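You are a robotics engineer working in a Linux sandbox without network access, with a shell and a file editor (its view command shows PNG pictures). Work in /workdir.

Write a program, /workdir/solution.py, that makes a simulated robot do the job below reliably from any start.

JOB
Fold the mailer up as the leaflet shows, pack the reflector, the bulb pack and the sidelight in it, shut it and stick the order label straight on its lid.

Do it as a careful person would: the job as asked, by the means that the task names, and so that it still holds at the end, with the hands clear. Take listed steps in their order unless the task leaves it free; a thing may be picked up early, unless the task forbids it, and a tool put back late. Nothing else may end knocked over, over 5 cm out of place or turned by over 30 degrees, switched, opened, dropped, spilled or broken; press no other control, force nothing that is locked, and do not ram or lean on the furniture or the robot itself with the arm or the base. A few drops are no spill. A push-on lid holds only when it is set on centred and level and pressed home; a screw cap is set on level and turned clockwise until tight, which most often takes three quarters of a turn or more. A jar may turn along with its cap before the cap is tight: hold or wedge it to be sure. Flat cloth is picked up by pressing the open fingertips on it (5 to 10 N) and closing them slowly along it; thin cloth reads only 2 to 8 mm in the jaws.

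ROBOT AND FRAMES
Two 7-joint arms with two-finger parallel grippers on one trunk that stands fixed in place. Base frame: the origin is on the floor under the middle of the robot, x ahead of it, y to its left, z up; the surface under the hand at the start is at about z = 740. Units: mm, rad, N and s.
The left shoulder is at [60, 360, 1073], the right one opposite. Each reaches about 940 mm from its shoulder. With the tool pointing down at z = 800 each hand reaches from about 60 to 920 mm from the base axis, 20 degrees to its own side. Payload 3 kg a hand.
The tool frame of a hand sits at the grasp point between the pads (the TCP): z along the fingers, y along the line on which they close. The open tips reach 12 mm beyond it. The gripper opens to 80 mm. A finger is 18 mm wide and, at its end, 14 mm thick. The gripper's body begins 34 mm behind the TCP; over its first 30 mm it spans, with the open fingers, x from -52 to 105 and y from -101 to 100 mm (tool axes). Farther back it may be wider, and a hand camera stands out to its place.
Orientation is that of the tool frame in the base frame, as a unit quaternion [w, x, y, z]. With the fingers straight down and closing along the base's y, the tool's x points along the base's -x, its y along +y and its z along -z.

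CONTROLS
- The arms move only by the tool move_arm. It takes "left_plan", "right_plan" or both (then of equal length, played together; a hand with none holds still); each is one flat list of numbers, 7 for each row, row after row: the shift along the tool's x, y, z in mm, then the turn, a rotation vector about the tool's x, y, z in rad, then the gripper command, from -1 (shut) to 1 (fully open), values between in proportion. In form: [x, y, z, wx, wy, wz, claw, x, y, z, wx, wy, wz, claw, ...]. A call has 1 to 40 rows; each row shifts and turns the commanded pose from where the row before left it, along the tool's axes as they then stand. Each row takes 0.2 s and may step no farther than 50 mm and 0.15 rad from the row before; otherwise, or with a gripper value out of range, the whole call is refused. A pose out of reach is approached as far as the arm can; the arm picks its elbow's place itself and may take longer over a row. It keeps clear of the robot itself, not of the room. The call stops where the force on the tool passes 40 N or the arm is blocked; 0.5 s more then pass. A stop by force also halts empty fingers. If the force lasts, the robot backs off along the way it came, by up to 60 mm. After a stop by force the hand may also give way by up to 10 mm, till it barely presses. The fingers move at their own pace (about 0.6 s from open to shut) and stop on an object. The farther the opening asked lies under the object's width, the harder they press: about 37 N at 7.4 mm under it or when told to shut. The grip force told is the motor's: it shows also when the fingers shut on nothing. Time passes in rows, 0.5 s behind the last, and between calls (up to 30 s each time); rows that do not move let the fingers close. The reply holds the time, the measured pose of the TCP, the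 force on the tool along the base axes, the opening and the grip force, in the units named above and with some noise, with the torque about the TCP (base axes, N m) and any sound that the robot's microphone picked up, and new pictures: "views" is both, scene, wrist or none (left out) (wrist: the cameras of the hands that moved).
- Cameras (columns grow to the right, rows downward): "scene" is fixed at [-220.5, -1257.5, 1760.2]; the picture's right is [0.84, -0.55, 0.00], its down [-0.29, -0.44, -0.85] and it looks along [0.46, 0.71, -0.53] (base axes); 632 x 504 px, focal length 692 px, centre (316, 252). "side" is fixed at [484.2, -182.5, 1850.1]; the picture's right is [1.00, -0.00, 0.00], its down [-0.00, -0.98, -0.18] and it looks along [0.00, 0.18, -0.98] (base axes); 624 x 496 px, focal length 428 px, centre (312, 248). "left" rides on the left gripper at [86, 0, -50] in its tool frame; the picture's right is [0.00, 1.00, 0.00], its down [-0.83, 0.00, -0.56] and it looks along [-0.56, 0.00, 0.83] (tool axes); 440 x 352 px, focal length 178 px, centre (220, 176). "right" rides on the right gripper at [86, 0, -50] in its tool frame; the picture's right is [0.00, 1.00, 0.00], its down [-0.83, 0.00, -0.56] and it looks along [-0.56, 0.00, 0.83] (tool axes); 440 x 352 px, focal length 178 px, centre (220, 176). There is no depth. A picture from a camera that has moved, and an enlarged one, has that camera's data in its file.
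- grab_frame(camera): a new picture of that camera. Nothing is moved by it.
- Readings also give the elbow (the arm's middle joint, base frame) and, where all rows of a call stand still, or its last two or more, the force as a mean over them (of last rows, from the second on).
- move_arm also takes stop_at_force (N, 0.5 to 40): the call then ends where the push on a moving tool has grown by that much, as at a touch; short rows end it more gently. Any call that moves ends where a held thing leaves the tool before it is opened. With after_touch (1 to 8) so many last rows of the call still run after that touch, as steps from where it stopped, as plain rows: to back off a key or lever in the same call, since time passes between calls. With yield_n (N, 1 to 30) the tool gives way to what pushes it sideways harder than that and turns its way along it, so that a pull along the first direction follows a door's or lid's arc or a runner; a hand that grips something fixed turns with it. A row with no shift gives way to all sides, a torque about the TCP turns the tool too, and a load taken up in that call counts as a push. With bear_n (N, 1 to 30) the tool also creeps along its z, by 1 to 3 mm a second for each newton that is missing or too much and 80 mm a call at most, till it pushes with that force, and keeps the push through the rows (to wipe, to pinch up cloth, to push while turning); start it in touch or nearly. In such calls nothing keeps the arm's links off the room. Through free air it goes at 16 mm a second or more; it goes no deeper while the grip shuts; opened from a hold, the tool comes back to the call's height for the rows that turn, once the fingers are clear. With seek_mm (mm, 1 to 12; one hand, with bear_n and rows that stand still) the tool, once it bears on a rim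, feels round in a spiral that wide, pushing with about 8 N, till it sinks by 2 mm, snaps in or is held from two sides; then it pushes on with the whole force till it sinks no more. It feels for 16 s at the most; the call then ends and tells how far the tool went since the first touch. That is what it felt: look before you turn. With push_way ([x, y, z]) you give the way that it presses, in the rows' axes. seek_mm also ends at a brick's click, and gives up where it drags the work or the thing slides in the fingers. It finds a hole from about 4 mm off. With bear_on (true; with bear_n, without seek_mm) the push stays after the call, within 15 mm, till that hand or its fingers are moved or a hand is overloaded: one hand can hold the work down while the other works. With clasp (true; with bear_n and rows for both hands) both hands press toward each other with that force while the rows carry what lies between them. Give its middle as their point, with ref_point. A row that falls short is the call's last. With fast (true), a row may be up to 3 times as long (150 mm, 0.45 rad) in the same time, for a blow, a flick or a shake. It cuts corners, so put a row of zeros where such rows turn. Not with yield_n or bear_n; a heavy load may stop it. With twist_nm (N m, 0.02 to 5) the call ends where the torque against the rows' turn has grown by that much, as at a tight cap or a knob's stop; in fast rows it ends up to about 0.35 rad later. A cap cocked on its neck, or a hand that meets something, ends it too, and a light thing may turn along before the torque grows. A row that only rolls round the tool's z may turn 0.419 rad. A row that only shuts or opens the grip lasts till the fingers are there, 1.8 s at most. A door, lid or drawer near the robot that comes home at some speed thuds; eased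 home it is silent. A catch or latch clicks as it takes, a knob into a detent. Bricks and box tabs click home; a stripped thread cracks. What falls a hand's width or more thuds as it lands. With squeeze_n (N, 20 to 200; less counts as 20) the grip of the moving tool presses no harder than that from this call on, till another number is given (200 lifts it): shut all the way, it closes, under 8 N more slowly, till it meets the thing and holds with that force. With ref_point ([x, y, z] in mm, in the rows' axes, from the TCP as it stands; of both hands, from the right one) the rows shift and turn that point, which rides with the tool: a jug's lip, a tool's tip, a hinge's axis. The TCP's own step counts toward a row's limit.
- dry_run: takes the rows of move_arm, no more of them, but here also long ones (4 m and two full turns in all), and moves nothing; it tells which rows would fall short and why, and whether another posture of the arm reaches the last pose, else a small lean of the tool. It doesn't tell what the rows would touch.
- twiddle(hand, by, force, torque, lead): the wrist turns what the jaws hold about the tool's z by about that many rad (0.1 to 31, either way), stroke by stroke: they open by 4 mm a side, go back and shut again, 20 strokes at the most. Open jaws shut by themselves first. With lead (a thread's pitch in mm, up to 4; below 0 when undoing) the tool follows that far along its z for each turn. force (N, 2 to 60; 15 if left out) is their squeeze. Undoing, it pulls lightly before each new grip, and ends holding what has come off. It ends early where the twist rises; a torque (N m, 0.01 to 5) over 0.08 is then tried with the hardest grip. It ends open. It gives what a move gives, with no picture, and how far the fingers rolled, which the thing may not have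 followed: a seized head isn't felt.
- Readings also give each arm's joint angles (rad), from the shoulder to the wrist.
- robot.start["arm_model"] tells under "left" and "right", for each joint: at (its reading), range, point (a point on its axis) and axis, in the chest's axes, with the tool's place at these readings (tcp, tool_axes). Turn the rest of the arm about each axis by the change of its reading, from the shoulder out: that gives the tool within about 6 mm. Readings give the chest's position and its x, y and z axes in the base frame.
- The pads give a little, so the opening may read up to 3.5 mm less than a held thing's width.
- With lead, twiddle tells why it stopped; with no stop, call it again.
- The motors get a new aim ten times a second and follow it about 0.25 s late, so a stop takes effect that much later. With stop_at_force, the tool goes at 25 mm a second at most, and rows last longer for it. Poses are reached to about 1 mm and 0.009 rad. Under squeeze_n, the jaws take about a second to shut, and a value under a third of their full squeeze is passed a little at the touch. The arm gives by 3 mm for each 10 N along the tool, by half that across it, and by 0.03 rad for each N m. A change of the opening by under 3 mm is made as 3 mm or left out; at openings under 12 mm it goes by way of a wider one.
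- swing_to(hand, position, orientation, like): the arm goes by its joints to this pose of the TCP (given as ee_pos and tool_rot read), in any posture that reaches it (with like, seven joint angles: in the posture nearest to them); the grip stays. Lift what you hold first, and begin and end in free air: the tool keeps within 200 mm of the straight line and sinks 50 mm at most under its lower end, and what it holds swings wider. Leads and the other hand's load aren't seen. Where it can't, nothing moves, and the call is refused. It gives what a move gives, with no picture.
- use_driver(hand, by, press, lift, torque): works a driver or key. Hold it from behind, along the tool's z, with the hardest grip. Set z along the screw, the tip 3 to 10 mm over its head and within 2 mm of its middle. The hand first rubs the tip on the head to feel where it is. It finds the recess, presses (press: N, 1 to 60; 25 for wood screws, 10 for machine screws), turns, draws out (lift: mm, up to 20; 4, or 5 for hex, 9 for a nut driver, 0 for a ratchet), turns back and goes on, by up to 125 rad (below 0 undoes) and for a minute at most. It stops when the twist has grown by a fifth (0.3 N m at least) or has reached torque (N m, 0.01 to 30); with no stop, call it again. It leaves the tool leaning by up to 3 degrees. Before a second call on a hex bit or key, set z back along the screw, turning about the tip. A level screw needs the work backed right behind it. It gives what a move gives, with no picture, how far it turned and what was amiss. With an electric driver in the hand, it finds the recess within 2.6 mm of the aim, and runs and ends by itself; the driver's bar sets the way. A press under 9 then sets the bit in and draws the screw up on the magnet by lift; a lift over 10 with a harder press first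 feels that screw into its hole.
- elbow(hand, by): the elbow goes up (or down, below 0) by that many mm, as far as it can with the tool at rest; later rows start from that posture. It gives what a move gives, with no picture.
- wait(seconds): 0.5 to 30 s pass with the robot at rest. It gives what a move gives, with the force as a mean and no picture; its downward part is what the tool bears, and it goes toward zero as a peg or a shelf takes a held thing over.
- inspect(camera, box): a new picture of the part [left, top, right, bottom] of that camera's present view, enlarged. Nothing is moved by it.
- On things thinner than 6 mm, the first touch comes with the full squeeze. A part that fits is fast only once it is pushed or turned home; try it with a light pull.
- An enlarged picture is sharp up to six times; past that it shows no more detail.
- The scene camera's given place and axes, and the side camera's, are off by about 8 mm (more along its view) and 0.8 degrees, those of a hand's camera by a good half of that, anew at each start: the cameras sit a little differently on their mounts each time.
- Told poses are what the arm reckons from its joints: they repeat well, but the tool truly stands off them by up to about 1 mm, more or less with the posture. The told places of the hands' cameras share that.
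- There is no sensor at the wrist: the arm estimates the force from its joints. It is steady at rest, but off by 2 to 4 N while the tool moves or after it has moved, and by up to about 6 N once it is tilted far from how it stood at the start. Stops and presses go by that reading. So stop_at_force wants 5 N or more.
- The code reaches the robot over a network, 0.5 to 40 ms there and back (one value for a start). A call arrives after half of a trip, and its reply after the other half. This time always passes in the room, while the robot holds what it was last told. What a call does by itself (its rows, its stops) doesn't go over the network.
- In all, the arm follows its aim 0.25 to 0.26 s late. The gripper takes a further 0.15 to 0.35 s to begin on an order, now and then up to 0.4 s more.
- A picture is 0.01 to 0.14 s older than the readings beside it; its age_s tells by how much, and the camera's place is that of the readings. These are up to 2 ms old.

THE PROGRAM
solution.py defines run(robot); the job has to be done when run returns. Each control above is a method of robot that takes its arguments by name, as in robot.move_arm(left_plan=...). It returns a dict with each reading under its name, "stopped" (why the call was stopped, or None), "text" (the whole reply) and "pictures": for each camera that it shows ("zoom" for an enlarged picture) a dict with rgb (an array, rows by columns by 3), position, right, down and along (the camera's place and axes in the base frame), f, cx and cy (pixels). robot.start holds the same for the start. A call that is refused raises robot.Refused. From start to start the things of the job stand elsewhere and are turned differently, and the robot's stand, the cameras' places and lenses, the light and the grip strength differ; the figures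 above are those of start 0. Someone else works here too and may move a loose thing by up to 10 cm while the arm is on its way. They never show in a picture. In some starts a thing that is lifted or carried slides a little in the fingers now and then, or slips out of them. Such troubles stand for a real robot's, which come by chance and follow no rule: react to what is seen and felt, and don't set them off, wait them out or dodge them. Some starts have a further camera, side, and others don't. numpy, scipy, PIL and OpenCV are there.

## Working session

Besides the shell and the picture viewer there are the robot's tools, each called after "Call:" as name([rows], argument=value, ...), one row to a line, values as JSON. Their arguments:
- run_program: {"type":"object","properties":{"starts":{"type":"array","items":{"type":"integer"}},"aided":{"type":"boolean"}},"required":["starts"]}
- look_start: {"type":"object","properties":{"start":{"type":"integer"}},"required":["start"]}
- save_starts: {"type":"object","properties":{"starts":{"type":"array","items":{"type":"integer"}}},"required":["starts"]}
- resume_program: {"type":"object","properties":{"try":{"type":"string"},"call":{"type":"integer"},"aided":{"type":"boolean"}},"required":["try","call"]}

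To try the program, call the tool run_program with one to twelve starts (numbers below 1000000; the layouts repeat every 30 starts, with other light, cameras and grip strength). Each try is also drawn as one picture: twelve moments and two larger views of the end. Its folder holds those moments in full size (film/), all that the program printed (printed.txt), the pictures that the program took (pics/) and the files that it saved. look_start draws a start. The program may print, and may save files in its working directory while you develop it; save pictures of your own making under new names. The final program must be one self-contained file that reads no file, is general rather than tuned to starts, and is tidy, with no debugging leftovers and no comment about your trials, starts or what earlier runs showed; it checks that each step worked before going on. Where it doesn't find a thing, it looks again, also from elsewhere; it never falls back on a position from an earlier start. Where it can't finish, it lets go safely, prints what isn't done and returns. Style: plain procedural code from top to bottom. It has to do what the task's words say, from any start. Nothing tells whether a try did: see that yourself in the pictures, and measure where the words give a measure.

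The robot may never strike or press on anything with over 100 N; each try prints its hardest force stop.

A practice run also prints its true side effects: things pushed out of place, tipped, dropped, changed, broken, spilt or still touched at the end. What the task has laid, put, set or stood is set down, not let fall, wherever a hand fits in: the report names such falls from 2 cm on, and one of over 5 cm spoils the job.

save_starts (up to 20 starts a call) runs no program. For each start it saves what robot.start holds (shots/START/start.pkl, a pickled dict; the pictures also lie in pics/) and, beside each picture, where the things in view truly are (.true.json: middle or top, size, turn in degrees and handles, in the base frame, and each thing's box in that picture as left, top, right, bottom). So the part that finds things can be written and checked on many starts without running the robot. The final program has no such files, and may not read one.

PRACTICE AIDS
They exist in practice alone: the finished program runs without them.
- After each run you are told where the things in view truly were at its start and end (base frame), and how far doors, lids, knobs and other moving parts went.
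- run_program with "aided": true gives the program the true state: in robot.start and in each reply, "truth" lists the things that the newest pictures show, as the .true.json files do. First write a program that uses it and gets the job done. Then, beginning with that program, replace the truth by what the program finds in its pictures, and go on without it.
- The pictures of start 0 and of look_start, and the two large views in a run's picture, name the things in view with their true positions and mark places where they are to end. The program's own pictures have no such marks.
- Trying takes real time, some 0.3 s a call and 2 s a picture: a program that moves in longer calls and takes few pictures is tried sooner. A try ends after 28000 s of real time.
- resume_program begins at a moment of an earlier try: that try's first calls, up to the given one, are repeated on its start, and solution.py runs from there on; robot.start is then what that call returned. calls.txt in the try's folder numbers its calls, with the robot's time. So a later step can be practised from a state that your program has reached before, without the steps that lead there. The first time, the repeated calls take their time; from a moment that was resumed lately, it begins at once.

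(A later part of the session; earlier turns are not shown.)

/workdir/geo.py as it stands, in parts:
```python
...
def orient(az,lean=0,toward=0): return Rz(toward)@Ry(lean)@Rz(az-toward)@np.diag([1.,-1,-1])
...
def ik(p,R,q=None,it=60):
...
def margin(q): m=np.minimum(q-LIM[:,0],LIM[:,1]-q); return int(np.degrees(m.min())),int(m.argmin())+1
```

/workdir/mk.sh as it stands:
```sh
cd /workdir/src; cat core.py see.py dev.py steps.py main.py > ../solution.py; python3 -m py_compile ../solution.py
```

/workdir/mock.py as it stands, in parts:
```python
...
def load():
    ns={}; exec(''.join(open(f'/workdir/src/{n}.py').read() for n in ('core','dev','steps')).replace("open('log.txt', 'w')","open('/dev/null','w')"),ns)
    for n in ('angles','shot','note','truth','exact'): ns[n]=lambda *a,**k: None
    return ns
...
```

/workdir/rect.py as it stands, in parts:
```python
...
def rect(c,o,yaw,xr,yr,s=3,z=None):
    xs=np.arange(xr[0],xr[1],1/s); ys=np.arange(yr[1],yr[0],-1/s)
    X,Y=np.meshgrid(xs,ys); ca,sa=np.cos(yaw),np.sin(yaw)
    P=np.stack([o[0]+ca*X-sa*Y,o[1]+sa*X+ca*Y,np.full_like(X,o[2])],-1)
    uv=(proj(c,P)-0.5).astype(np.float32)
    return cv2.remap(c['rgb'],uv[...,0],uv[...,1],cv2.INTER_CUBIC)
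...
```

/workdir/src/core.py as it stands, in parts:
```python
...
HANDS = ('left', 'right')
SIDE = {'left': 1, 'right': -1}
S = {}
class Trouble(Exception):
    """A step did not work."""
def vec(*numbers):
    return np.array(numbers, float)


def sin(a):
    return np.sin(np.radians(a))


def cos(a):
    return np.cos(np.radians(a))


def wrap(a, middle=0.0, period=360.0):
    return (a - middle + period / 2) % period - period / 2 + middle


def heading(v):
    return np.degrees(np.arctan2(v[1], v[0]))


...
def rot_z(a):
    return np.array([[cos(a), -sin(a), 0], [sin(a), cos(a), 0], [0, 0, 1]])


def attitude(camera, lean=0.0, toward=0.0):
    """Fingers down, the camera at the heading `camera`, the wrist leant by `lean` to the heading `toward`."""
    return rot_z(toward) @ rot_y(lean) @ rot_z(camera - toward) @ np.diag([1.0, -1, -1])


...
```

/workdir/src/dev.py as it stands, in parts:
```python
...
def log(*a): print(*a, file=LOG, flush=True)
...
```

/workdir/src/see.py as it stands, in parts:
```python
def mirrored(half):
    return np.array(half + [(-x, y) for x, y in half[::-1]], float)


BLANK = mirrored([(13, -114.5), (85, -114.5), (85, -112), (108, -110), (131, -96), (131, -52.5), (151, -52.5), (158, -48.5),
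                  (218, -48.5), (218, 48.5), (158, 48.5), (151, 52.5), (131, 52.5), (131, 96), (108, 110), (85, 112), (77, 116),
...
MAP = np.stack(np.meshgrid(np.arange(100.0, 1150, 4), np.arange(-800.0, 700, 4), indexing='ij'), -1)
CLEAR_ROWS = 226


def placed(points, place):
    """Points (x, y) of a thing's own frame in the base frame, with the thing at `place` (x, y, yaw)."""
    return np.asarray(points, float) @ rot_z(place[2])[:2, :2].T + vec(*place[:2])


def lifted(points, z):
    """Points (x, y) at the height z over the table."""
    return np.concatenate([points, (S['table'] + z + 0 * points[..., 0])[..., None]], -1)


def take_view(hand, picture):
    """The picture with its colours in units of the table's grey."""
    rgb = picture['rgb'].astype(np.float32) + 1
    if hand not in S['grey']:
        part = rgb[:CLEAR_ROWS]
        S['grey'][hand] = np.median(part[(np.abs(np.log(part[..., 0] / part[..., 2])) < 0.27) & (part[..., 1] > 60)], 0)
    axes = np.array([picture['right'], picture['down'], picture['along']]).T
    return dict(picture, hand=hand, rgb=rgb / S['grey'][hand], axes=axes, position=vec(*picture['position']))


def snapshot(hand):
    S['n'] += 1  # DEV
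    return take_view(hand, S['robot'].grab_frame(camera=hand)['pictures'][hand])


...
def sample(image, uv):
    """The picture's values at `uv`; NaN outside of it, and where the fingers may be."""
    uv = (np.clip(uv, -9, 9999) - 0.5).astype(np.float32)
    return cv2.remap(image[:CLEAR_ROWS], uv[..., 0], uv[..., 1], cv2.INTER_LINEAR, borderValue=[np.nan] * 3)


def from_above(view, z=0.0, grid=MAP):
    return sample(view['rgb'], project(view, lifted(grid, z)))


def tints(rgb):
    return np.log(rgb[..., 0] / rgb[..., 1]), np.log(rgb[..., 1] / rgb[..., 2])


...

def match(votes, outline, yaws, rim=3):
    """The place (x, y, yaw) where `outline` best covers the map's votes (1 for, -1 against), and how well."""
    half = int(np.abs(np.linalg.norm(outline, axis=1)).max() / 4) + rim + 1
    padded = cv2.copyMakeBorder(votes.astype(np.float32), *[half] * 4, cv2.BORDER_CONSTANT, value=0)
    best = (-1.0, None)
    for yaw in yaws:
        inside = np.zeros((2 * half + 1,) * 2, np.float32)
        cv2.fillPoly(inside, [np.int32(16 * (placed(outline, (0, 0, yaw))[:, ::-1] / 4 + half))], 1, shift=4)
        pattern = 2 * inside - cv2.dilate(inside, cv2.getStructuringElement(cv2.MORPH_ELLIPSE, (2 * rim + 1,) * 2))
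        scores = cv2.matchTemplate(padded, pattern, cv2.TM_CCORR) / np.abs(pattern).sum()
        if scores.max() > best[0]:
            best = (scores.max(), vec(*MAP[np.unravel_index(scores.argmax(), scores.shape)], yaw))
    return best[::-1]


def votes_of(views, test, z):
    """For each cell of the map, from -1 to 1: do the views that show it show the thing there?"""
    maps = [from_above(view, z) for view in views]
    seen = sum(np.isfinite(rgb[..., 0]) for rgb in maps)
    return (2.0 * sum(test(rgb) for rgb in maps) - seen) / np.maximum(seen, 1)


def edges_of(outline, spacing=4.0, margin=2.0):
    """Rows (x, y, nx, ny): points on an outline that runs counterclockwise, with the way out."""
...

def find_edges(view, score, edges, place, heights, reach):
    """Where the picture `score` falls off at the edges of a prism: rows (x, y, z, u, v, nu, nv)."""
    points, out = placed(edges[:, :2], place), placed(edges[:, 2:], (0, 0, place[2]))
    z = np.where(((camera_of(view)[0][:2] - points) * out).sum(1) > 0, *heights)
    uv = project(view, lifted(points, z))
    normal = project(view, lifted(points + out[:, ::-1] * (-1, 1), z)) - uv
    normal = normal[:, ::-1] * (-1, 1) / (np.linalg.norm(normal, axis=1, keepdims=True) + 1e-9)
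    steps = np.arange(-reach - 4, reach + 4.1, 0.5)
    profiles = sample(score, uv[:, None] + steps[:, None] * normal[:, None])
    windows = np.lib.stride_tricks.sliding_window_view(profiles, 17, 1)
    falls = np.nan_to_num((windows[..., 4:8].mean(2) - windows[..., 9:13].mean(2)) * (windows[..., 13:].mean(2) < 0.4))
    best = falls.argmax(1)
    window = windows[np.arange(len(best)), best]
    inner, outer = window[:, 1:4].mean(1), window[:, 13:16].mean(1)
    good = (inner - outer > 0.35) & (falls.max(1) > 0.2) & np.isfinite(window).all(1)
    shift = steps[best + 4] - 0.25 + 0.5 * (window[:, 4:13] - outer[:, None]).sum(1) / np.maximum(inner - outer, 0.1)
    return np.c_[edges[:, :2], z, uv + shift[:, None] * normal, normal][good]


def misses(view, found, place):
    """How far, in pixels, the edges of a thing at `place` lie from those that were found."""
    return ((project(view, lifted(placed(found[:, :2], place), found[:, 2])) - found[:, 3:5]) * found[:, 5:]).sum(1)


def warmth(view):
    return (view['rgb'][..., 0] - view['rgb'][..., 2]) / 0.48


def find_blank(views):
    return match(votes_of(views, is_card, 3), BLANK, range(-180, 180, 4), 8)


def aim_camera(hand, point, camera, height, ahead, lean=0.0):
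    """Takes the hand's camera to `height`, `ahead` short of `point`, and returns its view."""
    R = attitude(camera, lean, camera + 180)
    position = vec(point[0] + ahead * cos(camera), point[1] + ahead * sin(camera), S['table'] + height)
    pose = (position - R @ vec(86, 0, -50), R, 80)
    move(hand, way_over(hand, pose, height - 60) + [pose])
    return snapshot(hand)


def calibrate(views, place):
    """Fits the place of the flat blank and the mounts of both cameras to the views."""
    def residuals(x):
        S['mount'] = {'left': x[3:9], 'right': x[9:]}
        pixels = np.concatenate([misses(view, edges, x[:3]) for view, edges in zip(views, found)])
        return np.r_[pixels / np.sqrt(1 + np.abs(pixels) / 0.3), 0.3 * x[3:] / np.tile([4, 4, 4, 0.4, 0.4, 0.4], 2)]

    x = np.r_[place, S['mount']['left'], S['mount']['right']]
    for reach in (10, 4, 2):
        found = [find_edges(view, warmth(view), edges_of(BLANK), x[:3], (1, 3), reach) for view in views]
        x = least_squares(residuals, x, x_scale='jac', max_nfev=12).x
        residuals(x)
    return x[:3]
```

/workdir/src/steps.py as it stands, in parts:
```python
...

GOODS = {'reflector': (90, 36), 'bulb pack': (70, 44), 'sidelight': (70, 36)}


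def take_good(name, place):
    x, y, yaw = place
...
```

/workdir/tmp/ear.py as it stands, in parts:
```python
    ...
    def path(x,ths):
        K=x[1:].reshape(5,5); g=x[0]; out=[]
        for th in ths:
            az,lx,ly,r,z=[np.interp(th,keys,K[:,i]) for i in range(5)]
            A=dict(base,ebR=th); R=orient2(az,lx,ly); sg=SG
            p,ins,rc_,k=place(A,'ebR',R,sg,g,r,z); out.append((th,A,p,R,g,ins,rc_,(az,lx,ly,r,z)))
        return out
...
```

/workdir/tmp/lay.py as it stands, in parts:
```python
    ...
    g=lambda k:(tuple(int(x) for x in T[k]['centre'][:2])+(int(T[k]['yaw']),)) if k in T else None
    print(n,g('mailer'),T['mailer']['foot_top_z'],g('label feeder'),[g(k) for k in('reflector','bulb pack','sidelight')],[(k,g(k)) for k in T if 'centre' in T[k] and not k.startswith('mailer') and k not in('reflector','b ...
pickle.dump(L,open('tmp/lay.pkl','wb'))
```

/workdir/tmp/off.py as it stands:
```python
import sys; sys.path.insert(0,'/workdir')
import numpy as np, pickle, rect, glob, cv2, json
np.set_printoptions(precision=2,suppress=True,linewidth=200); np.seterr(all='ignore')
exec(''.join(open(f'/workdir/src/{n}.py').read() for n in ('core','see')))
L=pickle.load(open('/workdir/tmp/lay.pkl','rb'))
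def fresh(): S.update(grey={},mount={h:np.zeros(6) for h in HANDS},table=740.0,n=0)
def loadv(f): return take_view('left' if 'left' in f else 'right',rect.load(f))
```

View /workdir/tmp/m.png

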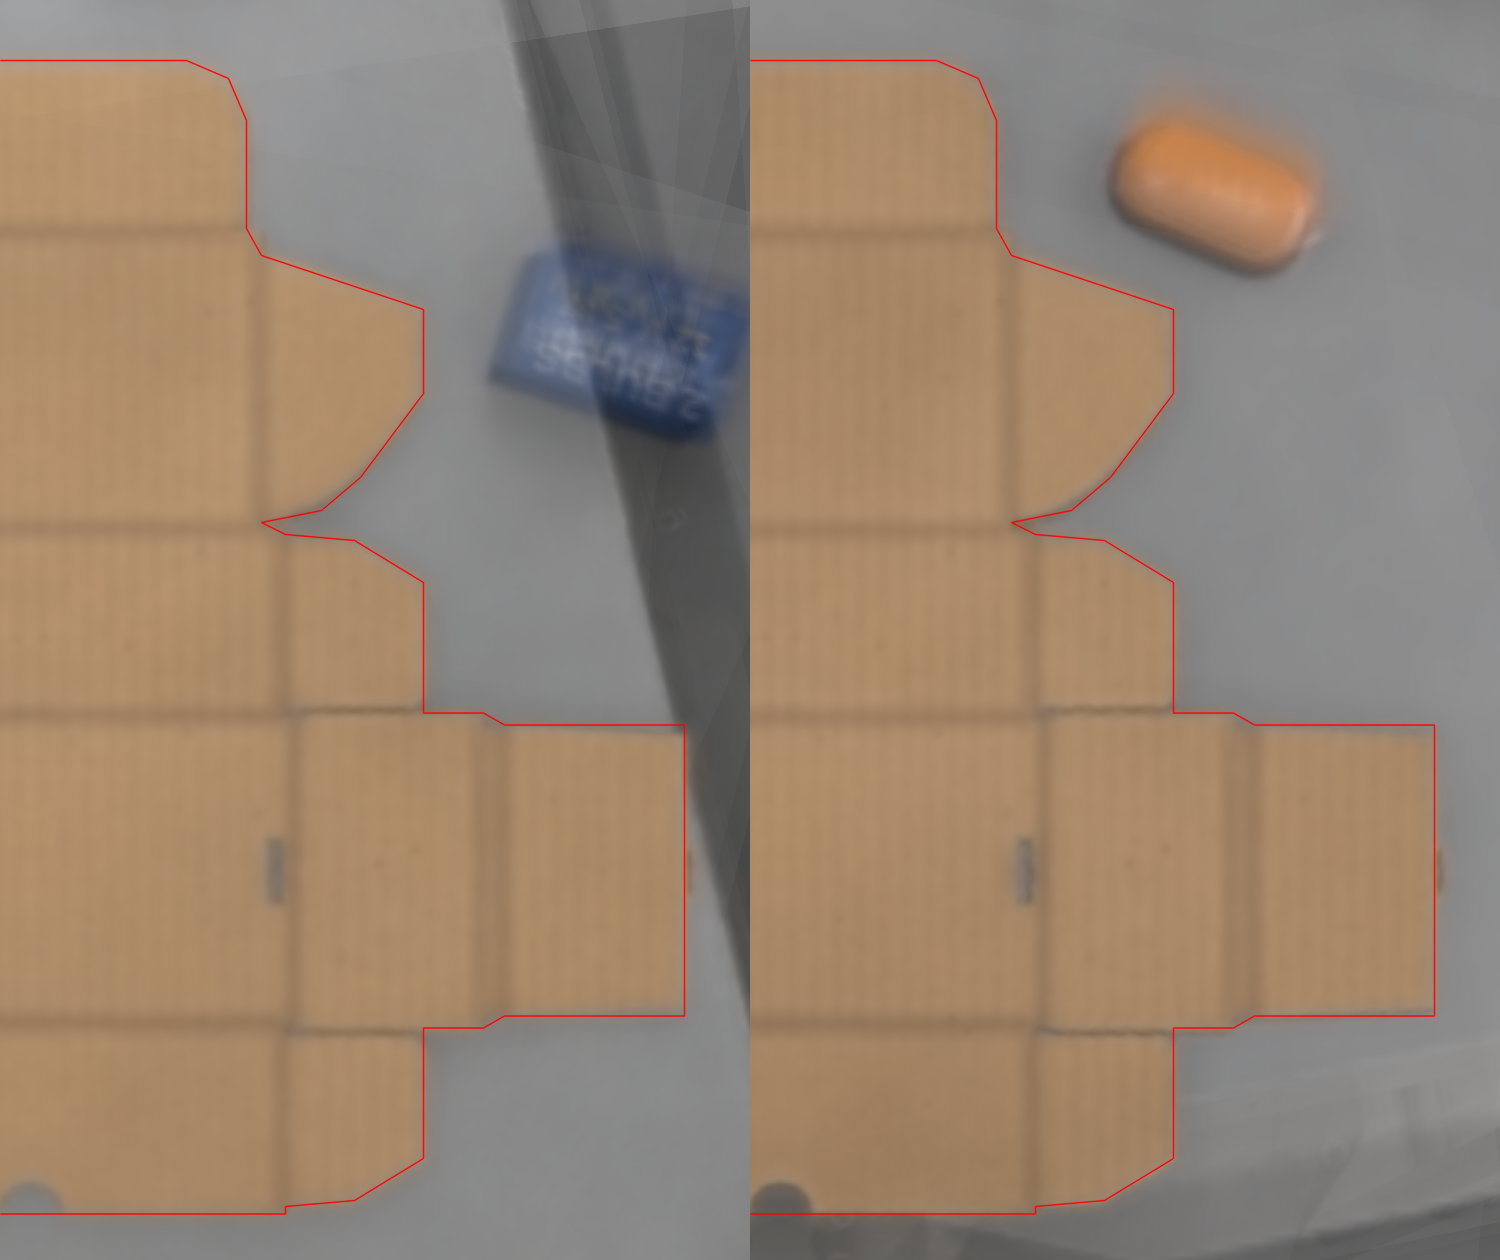

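```bash
cd /workdir; cat > tmp/t8.py <<'E'
exec(open('/workdir/tmp/off.py').read())
half=np.array([(12,-114.5),(85,-114.5),(108,-110),(131,-96),(131,-52),(151,-52),(158,-48.5),(218,-45.5),(218,45.5),(158,48.5),(151,52),(131,52),(131,96),(108,110),(85,113),(80,117),(97,122),(110,132),(131,159),(131,187),(77,206),(72,214),(72,250),(66,264),(52,270)],float)
D=[]
for n in (0,5,9,14,17):
    fresh(); fs=[f for f in sorted(glob.glob(f'runs/048_start{n}/pics/*.png')) if '/000_' not in f]; V=[loadv(f) for f in fs]
    p,q=find_blank(V[:2]); p=calibrate(V,p); D.append([V[2:],np.r_[p,S['mount']['left'],S['mount']['right']]])
def outline(h): return mirrored([tuple(v) for v in h])
def param(h):
    O=outline(h); rows=[]
    for i,(a,b) in enumerate(zip(O,np.roll(O,-1,0))):
        l=np.linalg.norm(b-a); w=(b-a)/l
        if i==len(O)-1: continue
        rows+=[(*(a+w*t),w[1],-w[0],i,t/l) for t in np.linspace(2.5,l-2.5,int(l/4))]
    return np.array(rows)
zz=np.array([1.,3.])
for it in range(3):
    E=param(half); F=[]
    for V,x in D:
        S['mount']={'left':x[3:9],'right':x[9:]}; fl=[]
        for v in V:
            f=find_edges(v,warmth(v),E[:,:4],x[:3],(1,3),3); idx=[np.abs(E[:,:2]-r[:2]).sum(1).argmin() for r in f]; fl.append((f,E[idx,4].astype(int),E[idx,5],f[:,2]>2))
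        F.append(fl)
    h0=half.copy()
    def res(y,raw=False):
        h=y[:50].reshape(-1,2); O=outline(h); out=[]; pri=[0.05*(h-h0).ravel(),[(h[0,1]+114.5)*100,(y[51]-3)*100]]
        for k,((V,_),fl) in enumerate(zip(D,F)):
            x=y[52+15*k:67+15*k]; S['mount']={'left':x[3:9],'right':x[9:]}; pri.append(.3*x[3:]/np.tile([4,4,4,.4,.4,.4],2))
            for v,(f,i,t,far) in zip(V,fl):
                g=f.copy(); g[:,:2]=O[i]*(1-t[:,None])+O[(i+1)%len(O)]*t[:,None]; g[:,2]=np.where(far,y[51],y[50]); out.append(misses(v,g,x[:3]))
        o=np.concatenate(out)
        if raw: return out
        return np.r_[o/np.sqrt(1+np.abs(o)/.3),np.concatenate(pri)]
    y=least_squares(res,np.r_[half.ravel(),zz,np.concatenate([d[1] for d in D])],x_scale='jac',max_nfev=8).x
    half=y[:50].reshape(-1,2); zz=y[50:52]
    for k in range(5): D[k][1]=y[52+15*k:67+15*k]
print([tuple(np.round(v,1).tolist()) for v in half],zz)
print(np.array([np.median(np.abs(o)) for o in res(y,True)]))
for d,n in zip(D,(0,5,9,14,17)): print(d[1],L[n]['mailer']['centre'])
E
time python3 tmp/t8.py 2>&1 | grep -v Warn
```

```text
[(12.0, -114.5), (76.6, -114.5), (109.0, -110.3), (132.8, -96.3), (132.0, -52.2), (149.0, -53.2), (155.2, -48.7), (219.8, -45.7), (219.7, 46.1), (154.9, 49.2), (149.6, 53.5), (132.0, 52.8), (132.8, 96.7), (107.1, 111.6), (87.3, 111.5), (76.6, 117.4), (97.6, 123.7), (113.1, 135.9), (131.1, 159.0), (131.1, 189.0), (80.0, 207.4), (72.6, 218.6), (72.5, 253.5), (66.3, 265.5), (54.2, 271.6)] [2.31 3.  ]
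[0.18 0.11 0.09 0.16 0.14 0.18 0.11 0.11 0.14 0.17 0.37 0.13 0.13 0.36 0.09 0.2  0.16 0.16 0.15 0.23 0.29 0.09 0.1  0.32 0.1  0.22 0.14 0.13 0.16 0.17 0.11 0.09 0.1  0.08 0.09 0.09 0.11 0.09 0.1
 0.11 0.39 0.11 0.08 0.15 0.12 0.22 0.09 0.1  0.17 0.14]
[ 679.49 -101.64   58.51    2.76   -1.5     1.37   -0.23   -0.05   -0.04   -0.03    0.65   -0.07   -0.1     0.16   -0.03] [680.0, -102.0, 741.0]
[736.22 -31.77  77.32   2.3    0.79  -2.26   0.17  -0.6   -0.2    2.86  -2.78   5.05   0.74  -0.03  -0.59] [736.0, -32.0, 741.0]
[ 402.2   -62.84 -112.76    3.49   -2.06    4.7     0.54   -0.38    0.52    2.39    2.72  -11.43    0.1    -1.34    0.41] [402.0, -63.0, 741.0]
[ 421.41 -136.17   13.6     2.74   -3.28    2.55    0.09   -0.     -0.06    2.61    0.7     1.22    0.13   -0.42   -0.03] [422.0, -136.0, 741.0]
[355.41  33.02 -78.1   -2.49   1.16 -10.38   0.09  -0.28   0.22   1.79  -6.03  -2.08  -0.23   0.27   0.35] [355.0, 33.0, 741.0]
real	0m20.189s
user	0m28.091s
sys	0m0.268s
```

```bash
cd /workdir; python3 - <<'E'
import re
s=open('src/see.py').read()
a=s.index('BLANK = mirrored'); b=s.index('MAP = ')
s=s[:a]+'''def rounded(length, breadth, radius):
    corners = [(x * (length / 2 - radius), y * (breadth / 2 - radius)) for x, y in ((1, -1), (1, 1), (-1, 1), (-1, -1))]
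    return np.array([(x + radius * cos(90 * k + a), y + radius * sin(90 * k + a))
                     for k, (x, y) in enumerate(corners) for a in (-90, -60, -30, 0)])


BLANK = mirrored([(12, -114.7), (80, -114.7), (109, -110.6), (132.6, -96.5), (132, -52.6), (149.5, -53.3), (155, -49), (219.7, -45.9),
                  (219.7, 45.9), (155, 49), (149.5, 53.3), (132, 52.6), (132.6, 96.5), (108, 111), (87, 111.5), (77, 117.2),
                  (97.6, 123.5), (113, 135.7), (131.1, 158.8), (131.1, 188.8), (80, 207.2), (72.6, 218), (72.5, 253.3),
                  (66.3, 265.3), (54.2, 271.4)])
'''+s[b:]
s=s.replace('(1, 3), reach','(2.3, 3), reach').replace('np.tile([4, 4, 4, 0.4, 0.4, 0.4], 2)','np.tile([4, 4, 7, 0.5, 0.5, 0.5], 2)')
open('src/see.py','w').write(s)
E
cat > tmp/t9.py <<'E'
exec(open('/workdir/tmp/off.py').read())
rows=[]
for n in (0,5,9,17):
    fresh(); fs=[f for f in sorted(glob.glob(f'runs/048_start{n}/pics/*.png')) if '/000_' not in f]; V=[loadv(f) for f in fs]
    p,q=find_blank(V[:2]); p=calibrate(V,p); ims=[]
    for v in (V[0],V[1],V[5]):
        m=from_above(v); ims.append(np.uint8(np.clip(np.nan_to_num(m)*130,0,255))[::-1,::-1,::-1])
    m=from_above(V[5]); ims.append(np.repeat(np.uint8(np.clip(np.nan_to_num(m[...,0]-m[...,2])*600+100,0,255))[::-1,::-1,None],3,2))
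    rows.append(np.hstack(ims))
cv2.imwrite('tmp/m.png',np.vstack(rows))
E
python3 tmp/t9.py 2>&1 | grep -v Warn
```

```text
(no output)
```

View /workdir/tmp/m.png

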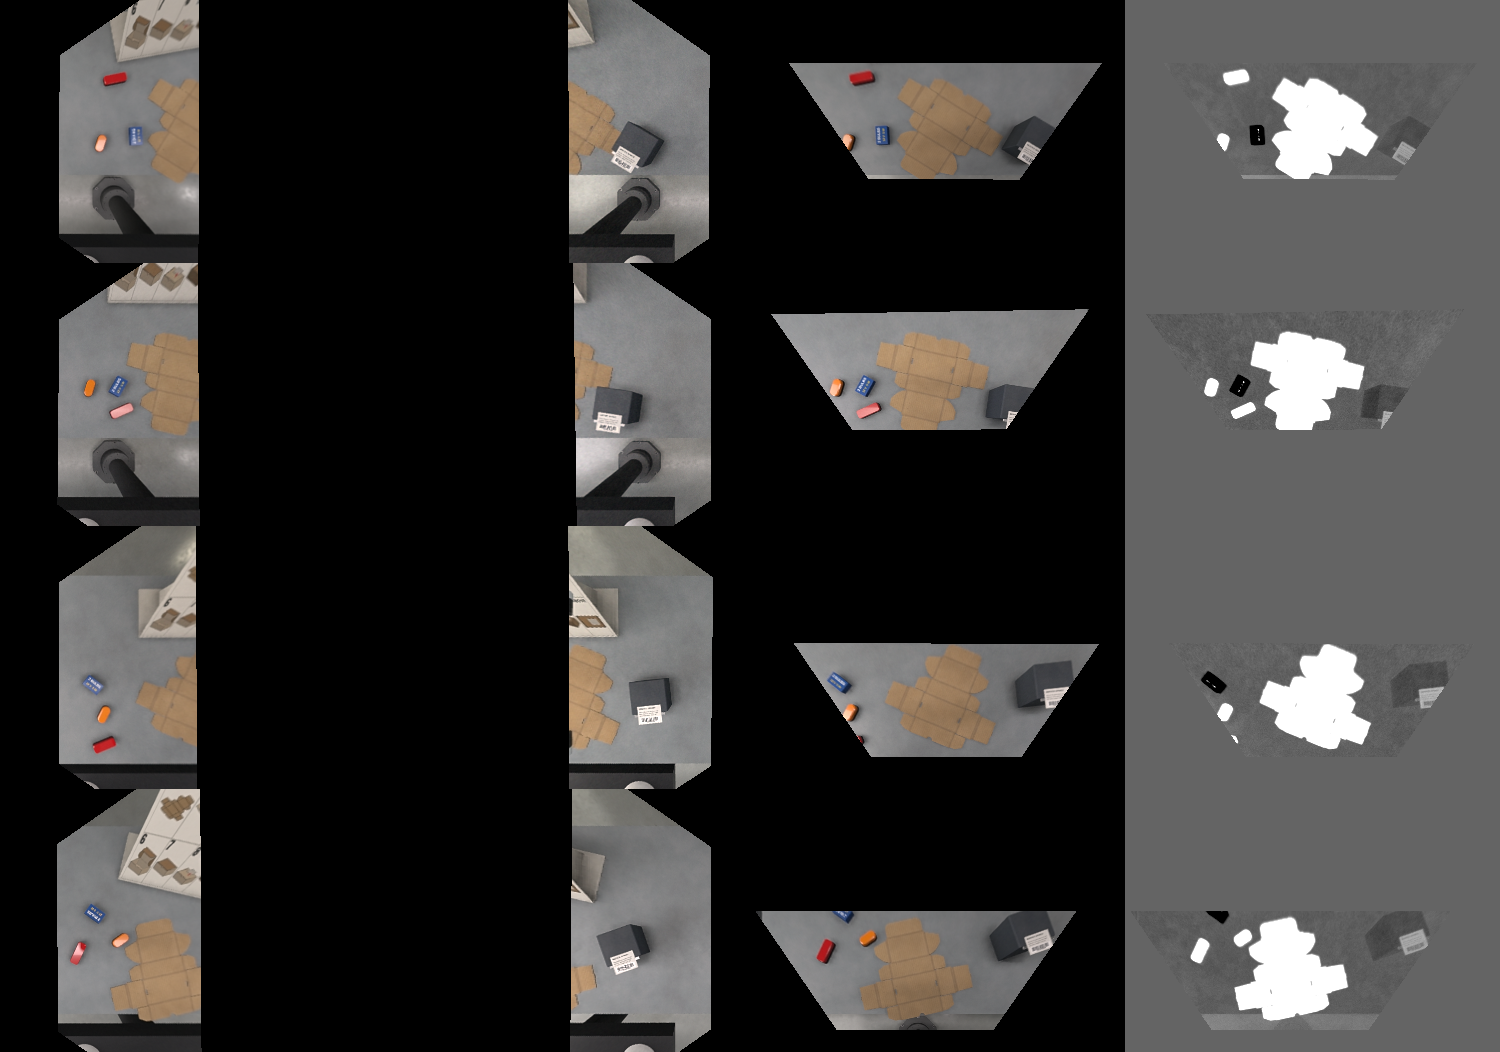

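```bash
cd /workdir; cat > tmp/t10.py <<'E'
import sys; sys.path.insert(0,'/workdir')
import geo,numpy as np
from geo import V
print(np.round(np.degrees(geo.LIM)))
for z in (760,800,850,900,950,1000,1050,1100):
    ok=[]
    for lean in (0,10,20):
        rs=[r for r in list(range(160,420,10))+list(range(700,900,10)) if (lambda q,e,P:e<1 and geo.margin(q)[0]>=3)(*geo.ik(V(60+r,360,z),geo.orient(180,lean,0 if r<500 else 180),None,40))]
        ok.append((min(rs),max(rs)))
    print(z,ok)
E
python3 tmp/t10.py
```

```text
[[-164.  164.]
 [ -99.   99.]
 [-164.  164.]
 [   6.  174.]
 [-164.  164.]
 [ -33.  179.]
 [-209.  119.]]
760 [(300, 800), (270, 830), (230, 850)]
800 [(310, 800), (280, 830), (240, 860)]
850 [(320, 800), (290, 840), (250, 870)]
900 [(320, 800), (280, 840), (240, 870)]
950 [(310, 800), (260, 830), (220, 870)]
1000 [(280, 790), (230, 830), (190, 860)]
1050 [(230, 780), (180, 820), (160, 850)]
1100 [(160, 760), (160, 800), (160, 840)]
```

```bash
cd /workdir; python3 - <<'E'
s=open('src/see.py').read()
s=s.replace("CLEAR_ROWS = 226\n","GOODS = {'reflector': (90, 36, 9), 'bulb pack': (70, 44, 1), 'sidelight': (70, 36, 17.9)}\nLABEL = rounded(76, 58, 1)\nLABEL_HEIGHT = 75.5\nFEEDER = rounded(124, 142, 1) + (0, 42)\n")
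a=s.index('def take_view'); b=s.index('def snapshot')
s=s[:a]+'''def take_view(hand, picture):
    """The picture in units of the table's grey, with NaN where the hand itself shows."""
    rgb = picture['rgb'].astype(np.float32) + 1
    rgb[226:, :158] = rgb[226:, 276:] = rgb[300:] = np.nan
    if hand not in S['grey']:
        S['grey'][hand] = np.median(rgb[(np.abs(np.log(rgb[..., 0] / rgb[..., 2])) < 0.27) & (rgb[..., 1] > 60)], 0)
    axes = np.array([picture['right'], picture['down'], picture['along']]).T
    return dict(picture, hand=hand, rgb=rgb / S['grey'][hand], axes=axes, position=vec(*picture['position']))


'''+s[b:]
s=s.replace('''    """The picture's values at `uv`; NaN outside of it, and where the fingers may be."""\n''','').replace('image[:CLEAR_ROWS]','image')
a=s.index('def tints'); b=s.index('def match')
s=s[:a]+'''def likeness(name, rgb):
    """How much each pixel has the colour of that thing: about 1 on it, and 0 or less beside it."""
    r, g, b = np.moveaxis(rgb, -1, 0)
    if name == 'reflector':
        return (r - 2.5 * g + 1.5 * b) / 0.5
    if name == 'bulb pack':
        return (b - r) / 0.4
    if name == 'sidelight':
        return np.maximum(np.minimum(r - g - 0.3, g - b) / 0.35, np.minimum((r - 1.6) / 0.3, np.minimum(r - g - 0.1, g - b) / 0.1))
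    if name == 'label':
        return np.minimum((r - 1) / 0.5, (r - b) / 0.1 + 0.3) * (r < 1.35 * b)
    if name == 'leaflet':
        return (r - b) / 0.2
    return (r - b) / 0.48 * ((r < 1.55 * g) & (g < 1.9 * b))


'''+s[b:]
s=s.replace("def votes_of(views, test, z):","def votes_of(views, name, z):").replace("sum(test(rgb) for rgb in maps)","sum(likeness(name, rgb) > 0.5 for rgb in maps)")
s=s.replace("def find_edges(view, score, edges,","def find_edges(view, name, edges,").replace('Where the picture `score` falls off at the edges of a prism','Where the thing ends in the picture, near these edges of a prism').replace("profiles = sample(score, ","profiles = sample(likeness(name, view['rgb']), ")
a=s.index('def warmth'); b=s.index('def aim_camera')
s=s[:a]+'''def softened(pixels):
    return pixels / np.sqrt(1 + np.abs(pixels) / 0.3)


def refine(views, name, edges, place, heights, reaches=(8, 4, 2)):
    """Fits the place of a prism to its edges in the views; also gives the share of them that fit."""
    def pixels(x):
        return np.concatenate([misses(view, rows, x) for view, rows in zip(views, found)])

    for reach in reaches:
        found, start = [find_edges(view, name, edges, place, heights, reach) for view in views], vec(*place)
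        place = least_squares(lambda x: np.r_[softened(pixels(x)), 0.01 * (x - start)], start, max_nfev=15).x
    return place, (np.abs(pixels(place)) < 1.5).sum() / len(edges) / len(views)


def find_blank(views):
    return match(votes_of(views, 'card', 3), BLANK, range(-180, 180, 4), 8)


def find_good(views, name):
    return match(votes_of(views, name, 14) * (MAP[..., 1] < S.get('end', 700)), rounded(*GOODS[name]), range(-90, 90, 10))


def find_label(views):
    votes = cv2.morphologyEx(votes_of(views, 'label', LABEL_HEIGHT), cv2.MORPH_CLOSE, np.ones((4, 4)))
    return match(votes * (MAP[..., 0] < S['far']), LABEL, range(-170, -10, 5))


def find_leaflet(views):
    """The x of the leaflet's foot where it is nearest, and the y of its left end."""
    shown = np.uint8(votes_of(views, 'leaflet', 0) > 0) * (MAP[..., 0] > S['mailer'][0])
    cv2.fillPoly(shown, [np.int32((placed(BLANK * 1.05, S['mailer']) - MAP[0, 0])[:, ::-1] / 4)], 0)
    _, parts, sizes, _ = cv2.connectedComponentsWithStats(cv2.morphologyEx(shown, cv2.MORPH_OPEN, np.ones((5, 5))))
    if len(sizes) < 2:
        raise Trouble('the leaflet was not found')
    cells = MAP[parts == 1 + sizes[1:, 4].argmax()]
    return cells[:, 0].min(), cells[cells[:, 0] < cells[:, 0].min() + 110, 1].max()


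def table_edge(views, axis, start, way, band):
    """The first line that runs right across `band`, going along `axis` from `start`; else where the views end."""
    rgb = np.moveaxis(np.ma.masked_invalid([from_above(view) for view in views]).mean(0), axis, 0)
    along, across = np.moveaxis(MAP, axis, 0)[:, 0, axis], np.moveaxis(MAP, axis, 0)[0, :, 1 - axis]
    rgb = rgb[:, (across > band[0]) & (across < band[1])]
    steps = np.ma.median(np.abs(rgb[4:] - rgb[:-4]).sum(2), axis=1).filled(1)
    lines = along[2:-2][((steps > 0.2) | (np.arange(len(steps)) % (len(steps) - 1) == 0)) & (way * (along[2:-2] - start) > 0)]
    return lines[::way][0] + 4 * way


'''+s[b:]
s=s.replace("find_edges(view, warmth(view), edges_of(BLANK)","find_edges(view, 'card', edges_of(BLANK)").replace("np.r_[pixels / np.sqrt(1 + np.abs(pixels) / 0.3), ","np.r_[softened(pixels), ")
open('src/see.py','w').write(s)
s=open('src/steps.py').read()
s=s.replace("GOODS = {'reflector': (90, 36), 'bulb pack': (70, 44), 'sidelight': (70, 36)}\n\n\n","")
open('src/steps.py','w').write(s)
E
cat > tmp/t9.py <<'E'
exec(open('/workdir/tmp/off.py').read())
def err(p,t,per=180): return np.r_[p[:2]-t['centre'][:2],wrap(p[2]-t['yaw'],0,per)]
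for n in (0,5,9,14,17):
    fresh(); S.pop('end',0); fs=[f for f in sorted(glob.glob(f'runs/048_start{n}/pics/*.png')) if '/000_' not in f]; V=[loadv(f) for f in fs]
    p,q=find_blank(V[:2]); p=calibrate(V,p); S['mailer']=p
    S['far'],ly=find_leaflet(V); xe=table_edge(V[:2],0,560,-1,(-600,450)); ye=table_edge(V[:1],1,380,1,(xe+20,xe+450))
    print(n,p,S['far'],ly,xe,ye)
    for g in GOODS:
        a,q=find_good(V,g); b,r=refine(V[:1],g,edges_of(rounded(*GOODS[g]),2.5,1),a,(8,15)); print('    ',g,err(a,L[n][g]),round(q,2),err(b,L[n][g]),round(r,2))
    a,q=find_label(V[1:2]); b,r=refine(V[1:2],'label',edges_of(LABEL),a,(75.5,75.5)); print('     label',err(a,L[n]['order label']),round(q,2),err(b,L[n]['order label']),round(r,2))
E
python3 tmp/t9.py 2>&1 | grep -v Warn
```

```text
0 [ 679.16 -101.74   58.19] 908.0 248.0 452.0 460.0
     reflector [ 0. -1. -2.] 0.82 [0.33 0.19 4.1 ] 0.74
     bulb pack [-1. -5. -3.] 0.57 [-0.81  1.38 -2.07] 0.8
     sidelight [ 0. -1. -3.] 0.67 [0.5  0.11 4.33] 0.85
     label [ 3.  5. -4.] 0.83 [-0.61  0.75 -0.35] 0.72
5 [735.97 -31.82  77.16] 992.0 260.0 452.0 464.0
     reflector [ 1.  0. -4.] 0.78 [-0.51  0.71 -0.59] 1.0
     bulb pack [-2. -1. -1.] 0.59 [-0.38  0.62 -0.02] 0.99
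     sidelight [ 0.  1. -2.] 0.74 [-0.73  1.59  3.81] 0.98
     label [5. 4. 4.] 0.89 [0.78 0.91 0.11] 0.75
9 [ 402.24  -63.18 -112.36] 708.0 148.0 204.0 460.0
     reflector [ 3. -3. -2.] 0.86 [-0.53 -0.86  3.87] 0.8
     bulb pack [ -7. -12.  -2.] 0.39 [ 0.72  0.04 -0.3 ] 1.0
     sidelight [ 0.  3. -3.] 0.79 [0.17 0.34 2.86] 0.98
     label [ 4.  2. -1.] 0.92 [ 0.85 -1.46  0.04] 0.83
14 [ 421.43 -135.89   13.74] 692.0 124.0 204.0 448.0
     reflector [ 1.  1. -3.] 0.85 [-0.    0.72  0.25] 1.0
     bulb pack [ 0. -4.  4.] 0.71 [-0.34  0.81  0.77] 0.93
     sidelight [-2. -1.  8.] 0.78 [-0.87  1.01 -3.53] 0.98
     label [2. 4. 0.] 0.91 [-1.08 -0.03  0.13] 1.0
17 [355.69  32.89 -77.88] 704.0 232.0 252.0 468.0
     reflector [ 2. -1.  5.] 0.68 [1.23 0.04 0.35] 0.98
     bulb pack [-4. -4. -4.] 0.43 [0.29 0.38 0.11] 0.99
     sidelight [0. 0. 4.] 0.77 [ 0.86  0.04 -4.73] 0.98
     label [2. 6. 1.] 0.85 [1.24 0.76 0.26] 0.72
```

```bash
cd /workdir; cat > src/plan.py <<'E'


SHOULDER = {'left': vec(60, 360), 'right': vec(60, -360)}
MIDDLE = vec(0, 41.5)
CLASPS = (((26, 269.2), (26, -113.3)), ((130.8, 78), (-130.8, 78)), ((130.8, -76), (-130.8, -76)))
HAND_FROM_ABOVE = np.array([(x, y) for x in (-27, 27) for y in range(-100, 101, 25)] + [(-52, 0), (60, 0), (105, 15), (105, -15)])


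def in_reach(hand, pose):
    return 318 < np.linalg.norm((pose[0] - 250 * pose[1][:, 2])[:2] - SHOULDER[hand]) < 780


def off_feeder(points):
    """How far the nearest of the points (x, y) stands from the feeder."""
    beyond = np.abs((points - S['label'][:2]) @ rot_z(S['label'][2])[:2, :2] - (0, 42)) - (62, 71)
    return (np.linalg.norm(np.maximum(beyond, 0), axis=1) + np.minimum(beyond.max(1), 0)).min()


def off_line(point, a, b):
    t = np.clip((point - a) @ (b - a) / ((b - a) @ (b - a) + 1e-9), 0, 1)
    return np.linalg.norm(point - a - t * (b - a))


def choose_places():
    """Where the mailer lies crosswise while its long walls are raised, and where it then stands facing the robot."""
    feeder = placed(FEEDER, S['label'])[:, 1].max()
    S['crosswise'] = vec(min(max(S['near'] + 210, 500), S['far'] - 242), max(feeder + 290, -80), 0)
    S['facing'] = vec(min(max(S['near'] + 110, 480), S['far'] - 230), max(feeder + 380, 0), -90)


def in_the_way(point, margin=45.0):
    """Would a thing at `point` be touched by the mailer or by the fingers that fold it?"""
    crosswise, facing = S['crosswise'], S['facing']
    lanes = [(placed(MIDDLE, S['mailer']), placed(MIDDLE, crosswise), 265), (crosswise[:2], facing[:2], 235),
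             (*placed([(-38, 270), (-38, 385)], crosswise), 25), (*placed([(-200, -8), (-320, -8)], facing), 35)]
    return any(off_line(point, a, b) < half + margin for a, b, half in lanes)


def parking_place(point, others, hands):
    """The free spot nearest to `point` that these hands reach."""
    spots = [vec(x, y) for x in np.arange(S['near'] + 70, S['near'] + 600, 15) for y in np.arange(150, S['end'] - 45, 15)
             if x < S['far'] - 90 or y > S['leaflet'] + 130]
    spots = [p for p in spots if all(335 < np.linalg.norm(p - SHOULDER[hand]) < 765 for hand in hands)
             and all(np.linalg.norm(p - q) > 108 for q in others)]
    for p in sorted(spots, key=lambda p: np.linalg.norm(p - point)):
        if len(hands) > 1 or not in_the_way(p, 52):
            return p
    raise Trouble('there is no free spot to put the goods aside')


def clasp_poses(place, ends, gap, z):
    """The shut fingers of each hand at one of the two `ends` of the blank, `gap` away from it."""
    poses = {}
    for hand, end, far_end in zip(HANDS, placed(ends, place), placed(ends[::-1], place)):
        out = (end - far_end) / np.linalg.norm(end - far_end)
        poses[hand] = (lifted(end + (gap + 13.5) * out, z + 12), attitude(heading(out) + 90 * SIDE[hand]), 0)
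    return poses


def between(start, goal, t):
    """The blank's place part of the way from `start` to `goal`, turning about its middle."""
    yaw = start[2] + t * (goal[2] - start[2])
    return vec(*((1 - t) * placed(MIDDLE, start) + t * placed(MIDDLE, goal) - placed(MIDDLE, (0, 0, yaw))), yaw)


def stroke_is_clear(start, goal, ends):
    outline = edges_of(BLANK, 12)[:, :2]
    feeder, far = min(15, off_feeder(placed(outline, start)) - 1), max(S['far'] - 10, placed(outline, start)[:, 0].max() + 1)
    for t in np.linspace(0, 1, 13):
        place = between(start, goal, t)
        left, right = placed(ends, place)
        if abs(heading(left - right) - 90) > 52 or placed(outline, place)[:, 0].max() > far or off_feeder(placed(outline, place)) < feeder:
            return False
        for hand, pose in clasp_poses(place, ends, 8 * (t in (0, 1)), 0).items():
            shape = HAND_FROM_ABOVE @ pose[1][:2, :2].T + pose[0][:2]
            if off_feeder(shape) < 12 or shape[:, 0].max() > S['far'] + 10 or pose[0][0] < S['near'] + 15 or not in_reach(hand, pose):
                return False
    return True


def next_stroke():
    """The clear stroke (goal, ends) with both hands that brings the blank nearest to lying crosswise."""
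    start, target = vec(*S['mailer'][:2], wrap(S['mailer'][2])), S['crosswise']
    goals = []
    for yaw in {0.0, *(start[2] + np.arange(-100, 101, 10))}:
        for t in (1, 0.7, 0.4, 0):
            middle = (1 - t) * placed(MIDDLE, start) + t * placed(MIDDLE, target)
            left_to_do = 2 * abs(wrap(yaw)) + np.linalg.norm(middle - placed(MIDDLE, target)) + 60 * (t < 1)
            goals.append((left_to_do, vec(*(middle - placed(MIDDLE, (0, 0, yaw))), yaw)))
    for _, goal in sorted(goals, key=lambda goal: goal[0]):
        for ends in [pair[::way] for pair in CLASPS for way in (1, -1)]:
            if np.abs(goal - start).max() > 2 and stroke_is_clear(start, goal, ends):
                return start, goal, ends
    raise Trouble('there is no room to turn the blank')
E
sed -i 's/core.py see.py dev.py/core.py see.py plan.py dev.py/' mk.sh; sed -i "s/('core','see')/('core','see','plan')/" tmp/off.py; sed -i "s/('core','dev','steps')/('core','see','plan','dev','steps')/" mock.py
cat > tmp/t11.py <<'E'
exec(open('/workdir/tmp/off.py').read())
import time
W={}
for n in range(20):
    fresh(); c=rect.load(f'shots/{n}/pics/000_side.png'); rgb=c['rgb'].astype(np.float32)+1
    T=L[n]; S['mailer']=vec(*T['mailer']['centre'][:2],T['mailer']['yaw']); S['label']=vec(*T['order label']['centre'][:2],T['order label']['yaw']) if 'order label' in T else None
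    v=dict(c,hand='left',rgb=rgb,axes=np.array([c['right'],c['down'],c['along']]).T,position=vec(*c['position'])); m=from_above(v)
    W[n]=np.uint8(np.nan_to_num(m))[::-1,::-1,::-1].copy(); cv2.putText(W[n],str(n),(5,20),0,.7,(0,255,255),2)
    for y in (400,500,600): W[n][::3,(696-y)//4]=(0,0,255)
cv2.imwrite('tmp/m.png',np.vstack([np.hstack([W[5*r+k] for k in range(5)]) for r in range(4)]))
E
python3 tmp/t11.py 2>&1 | grep -v Warn
```

```text
(no output)
```

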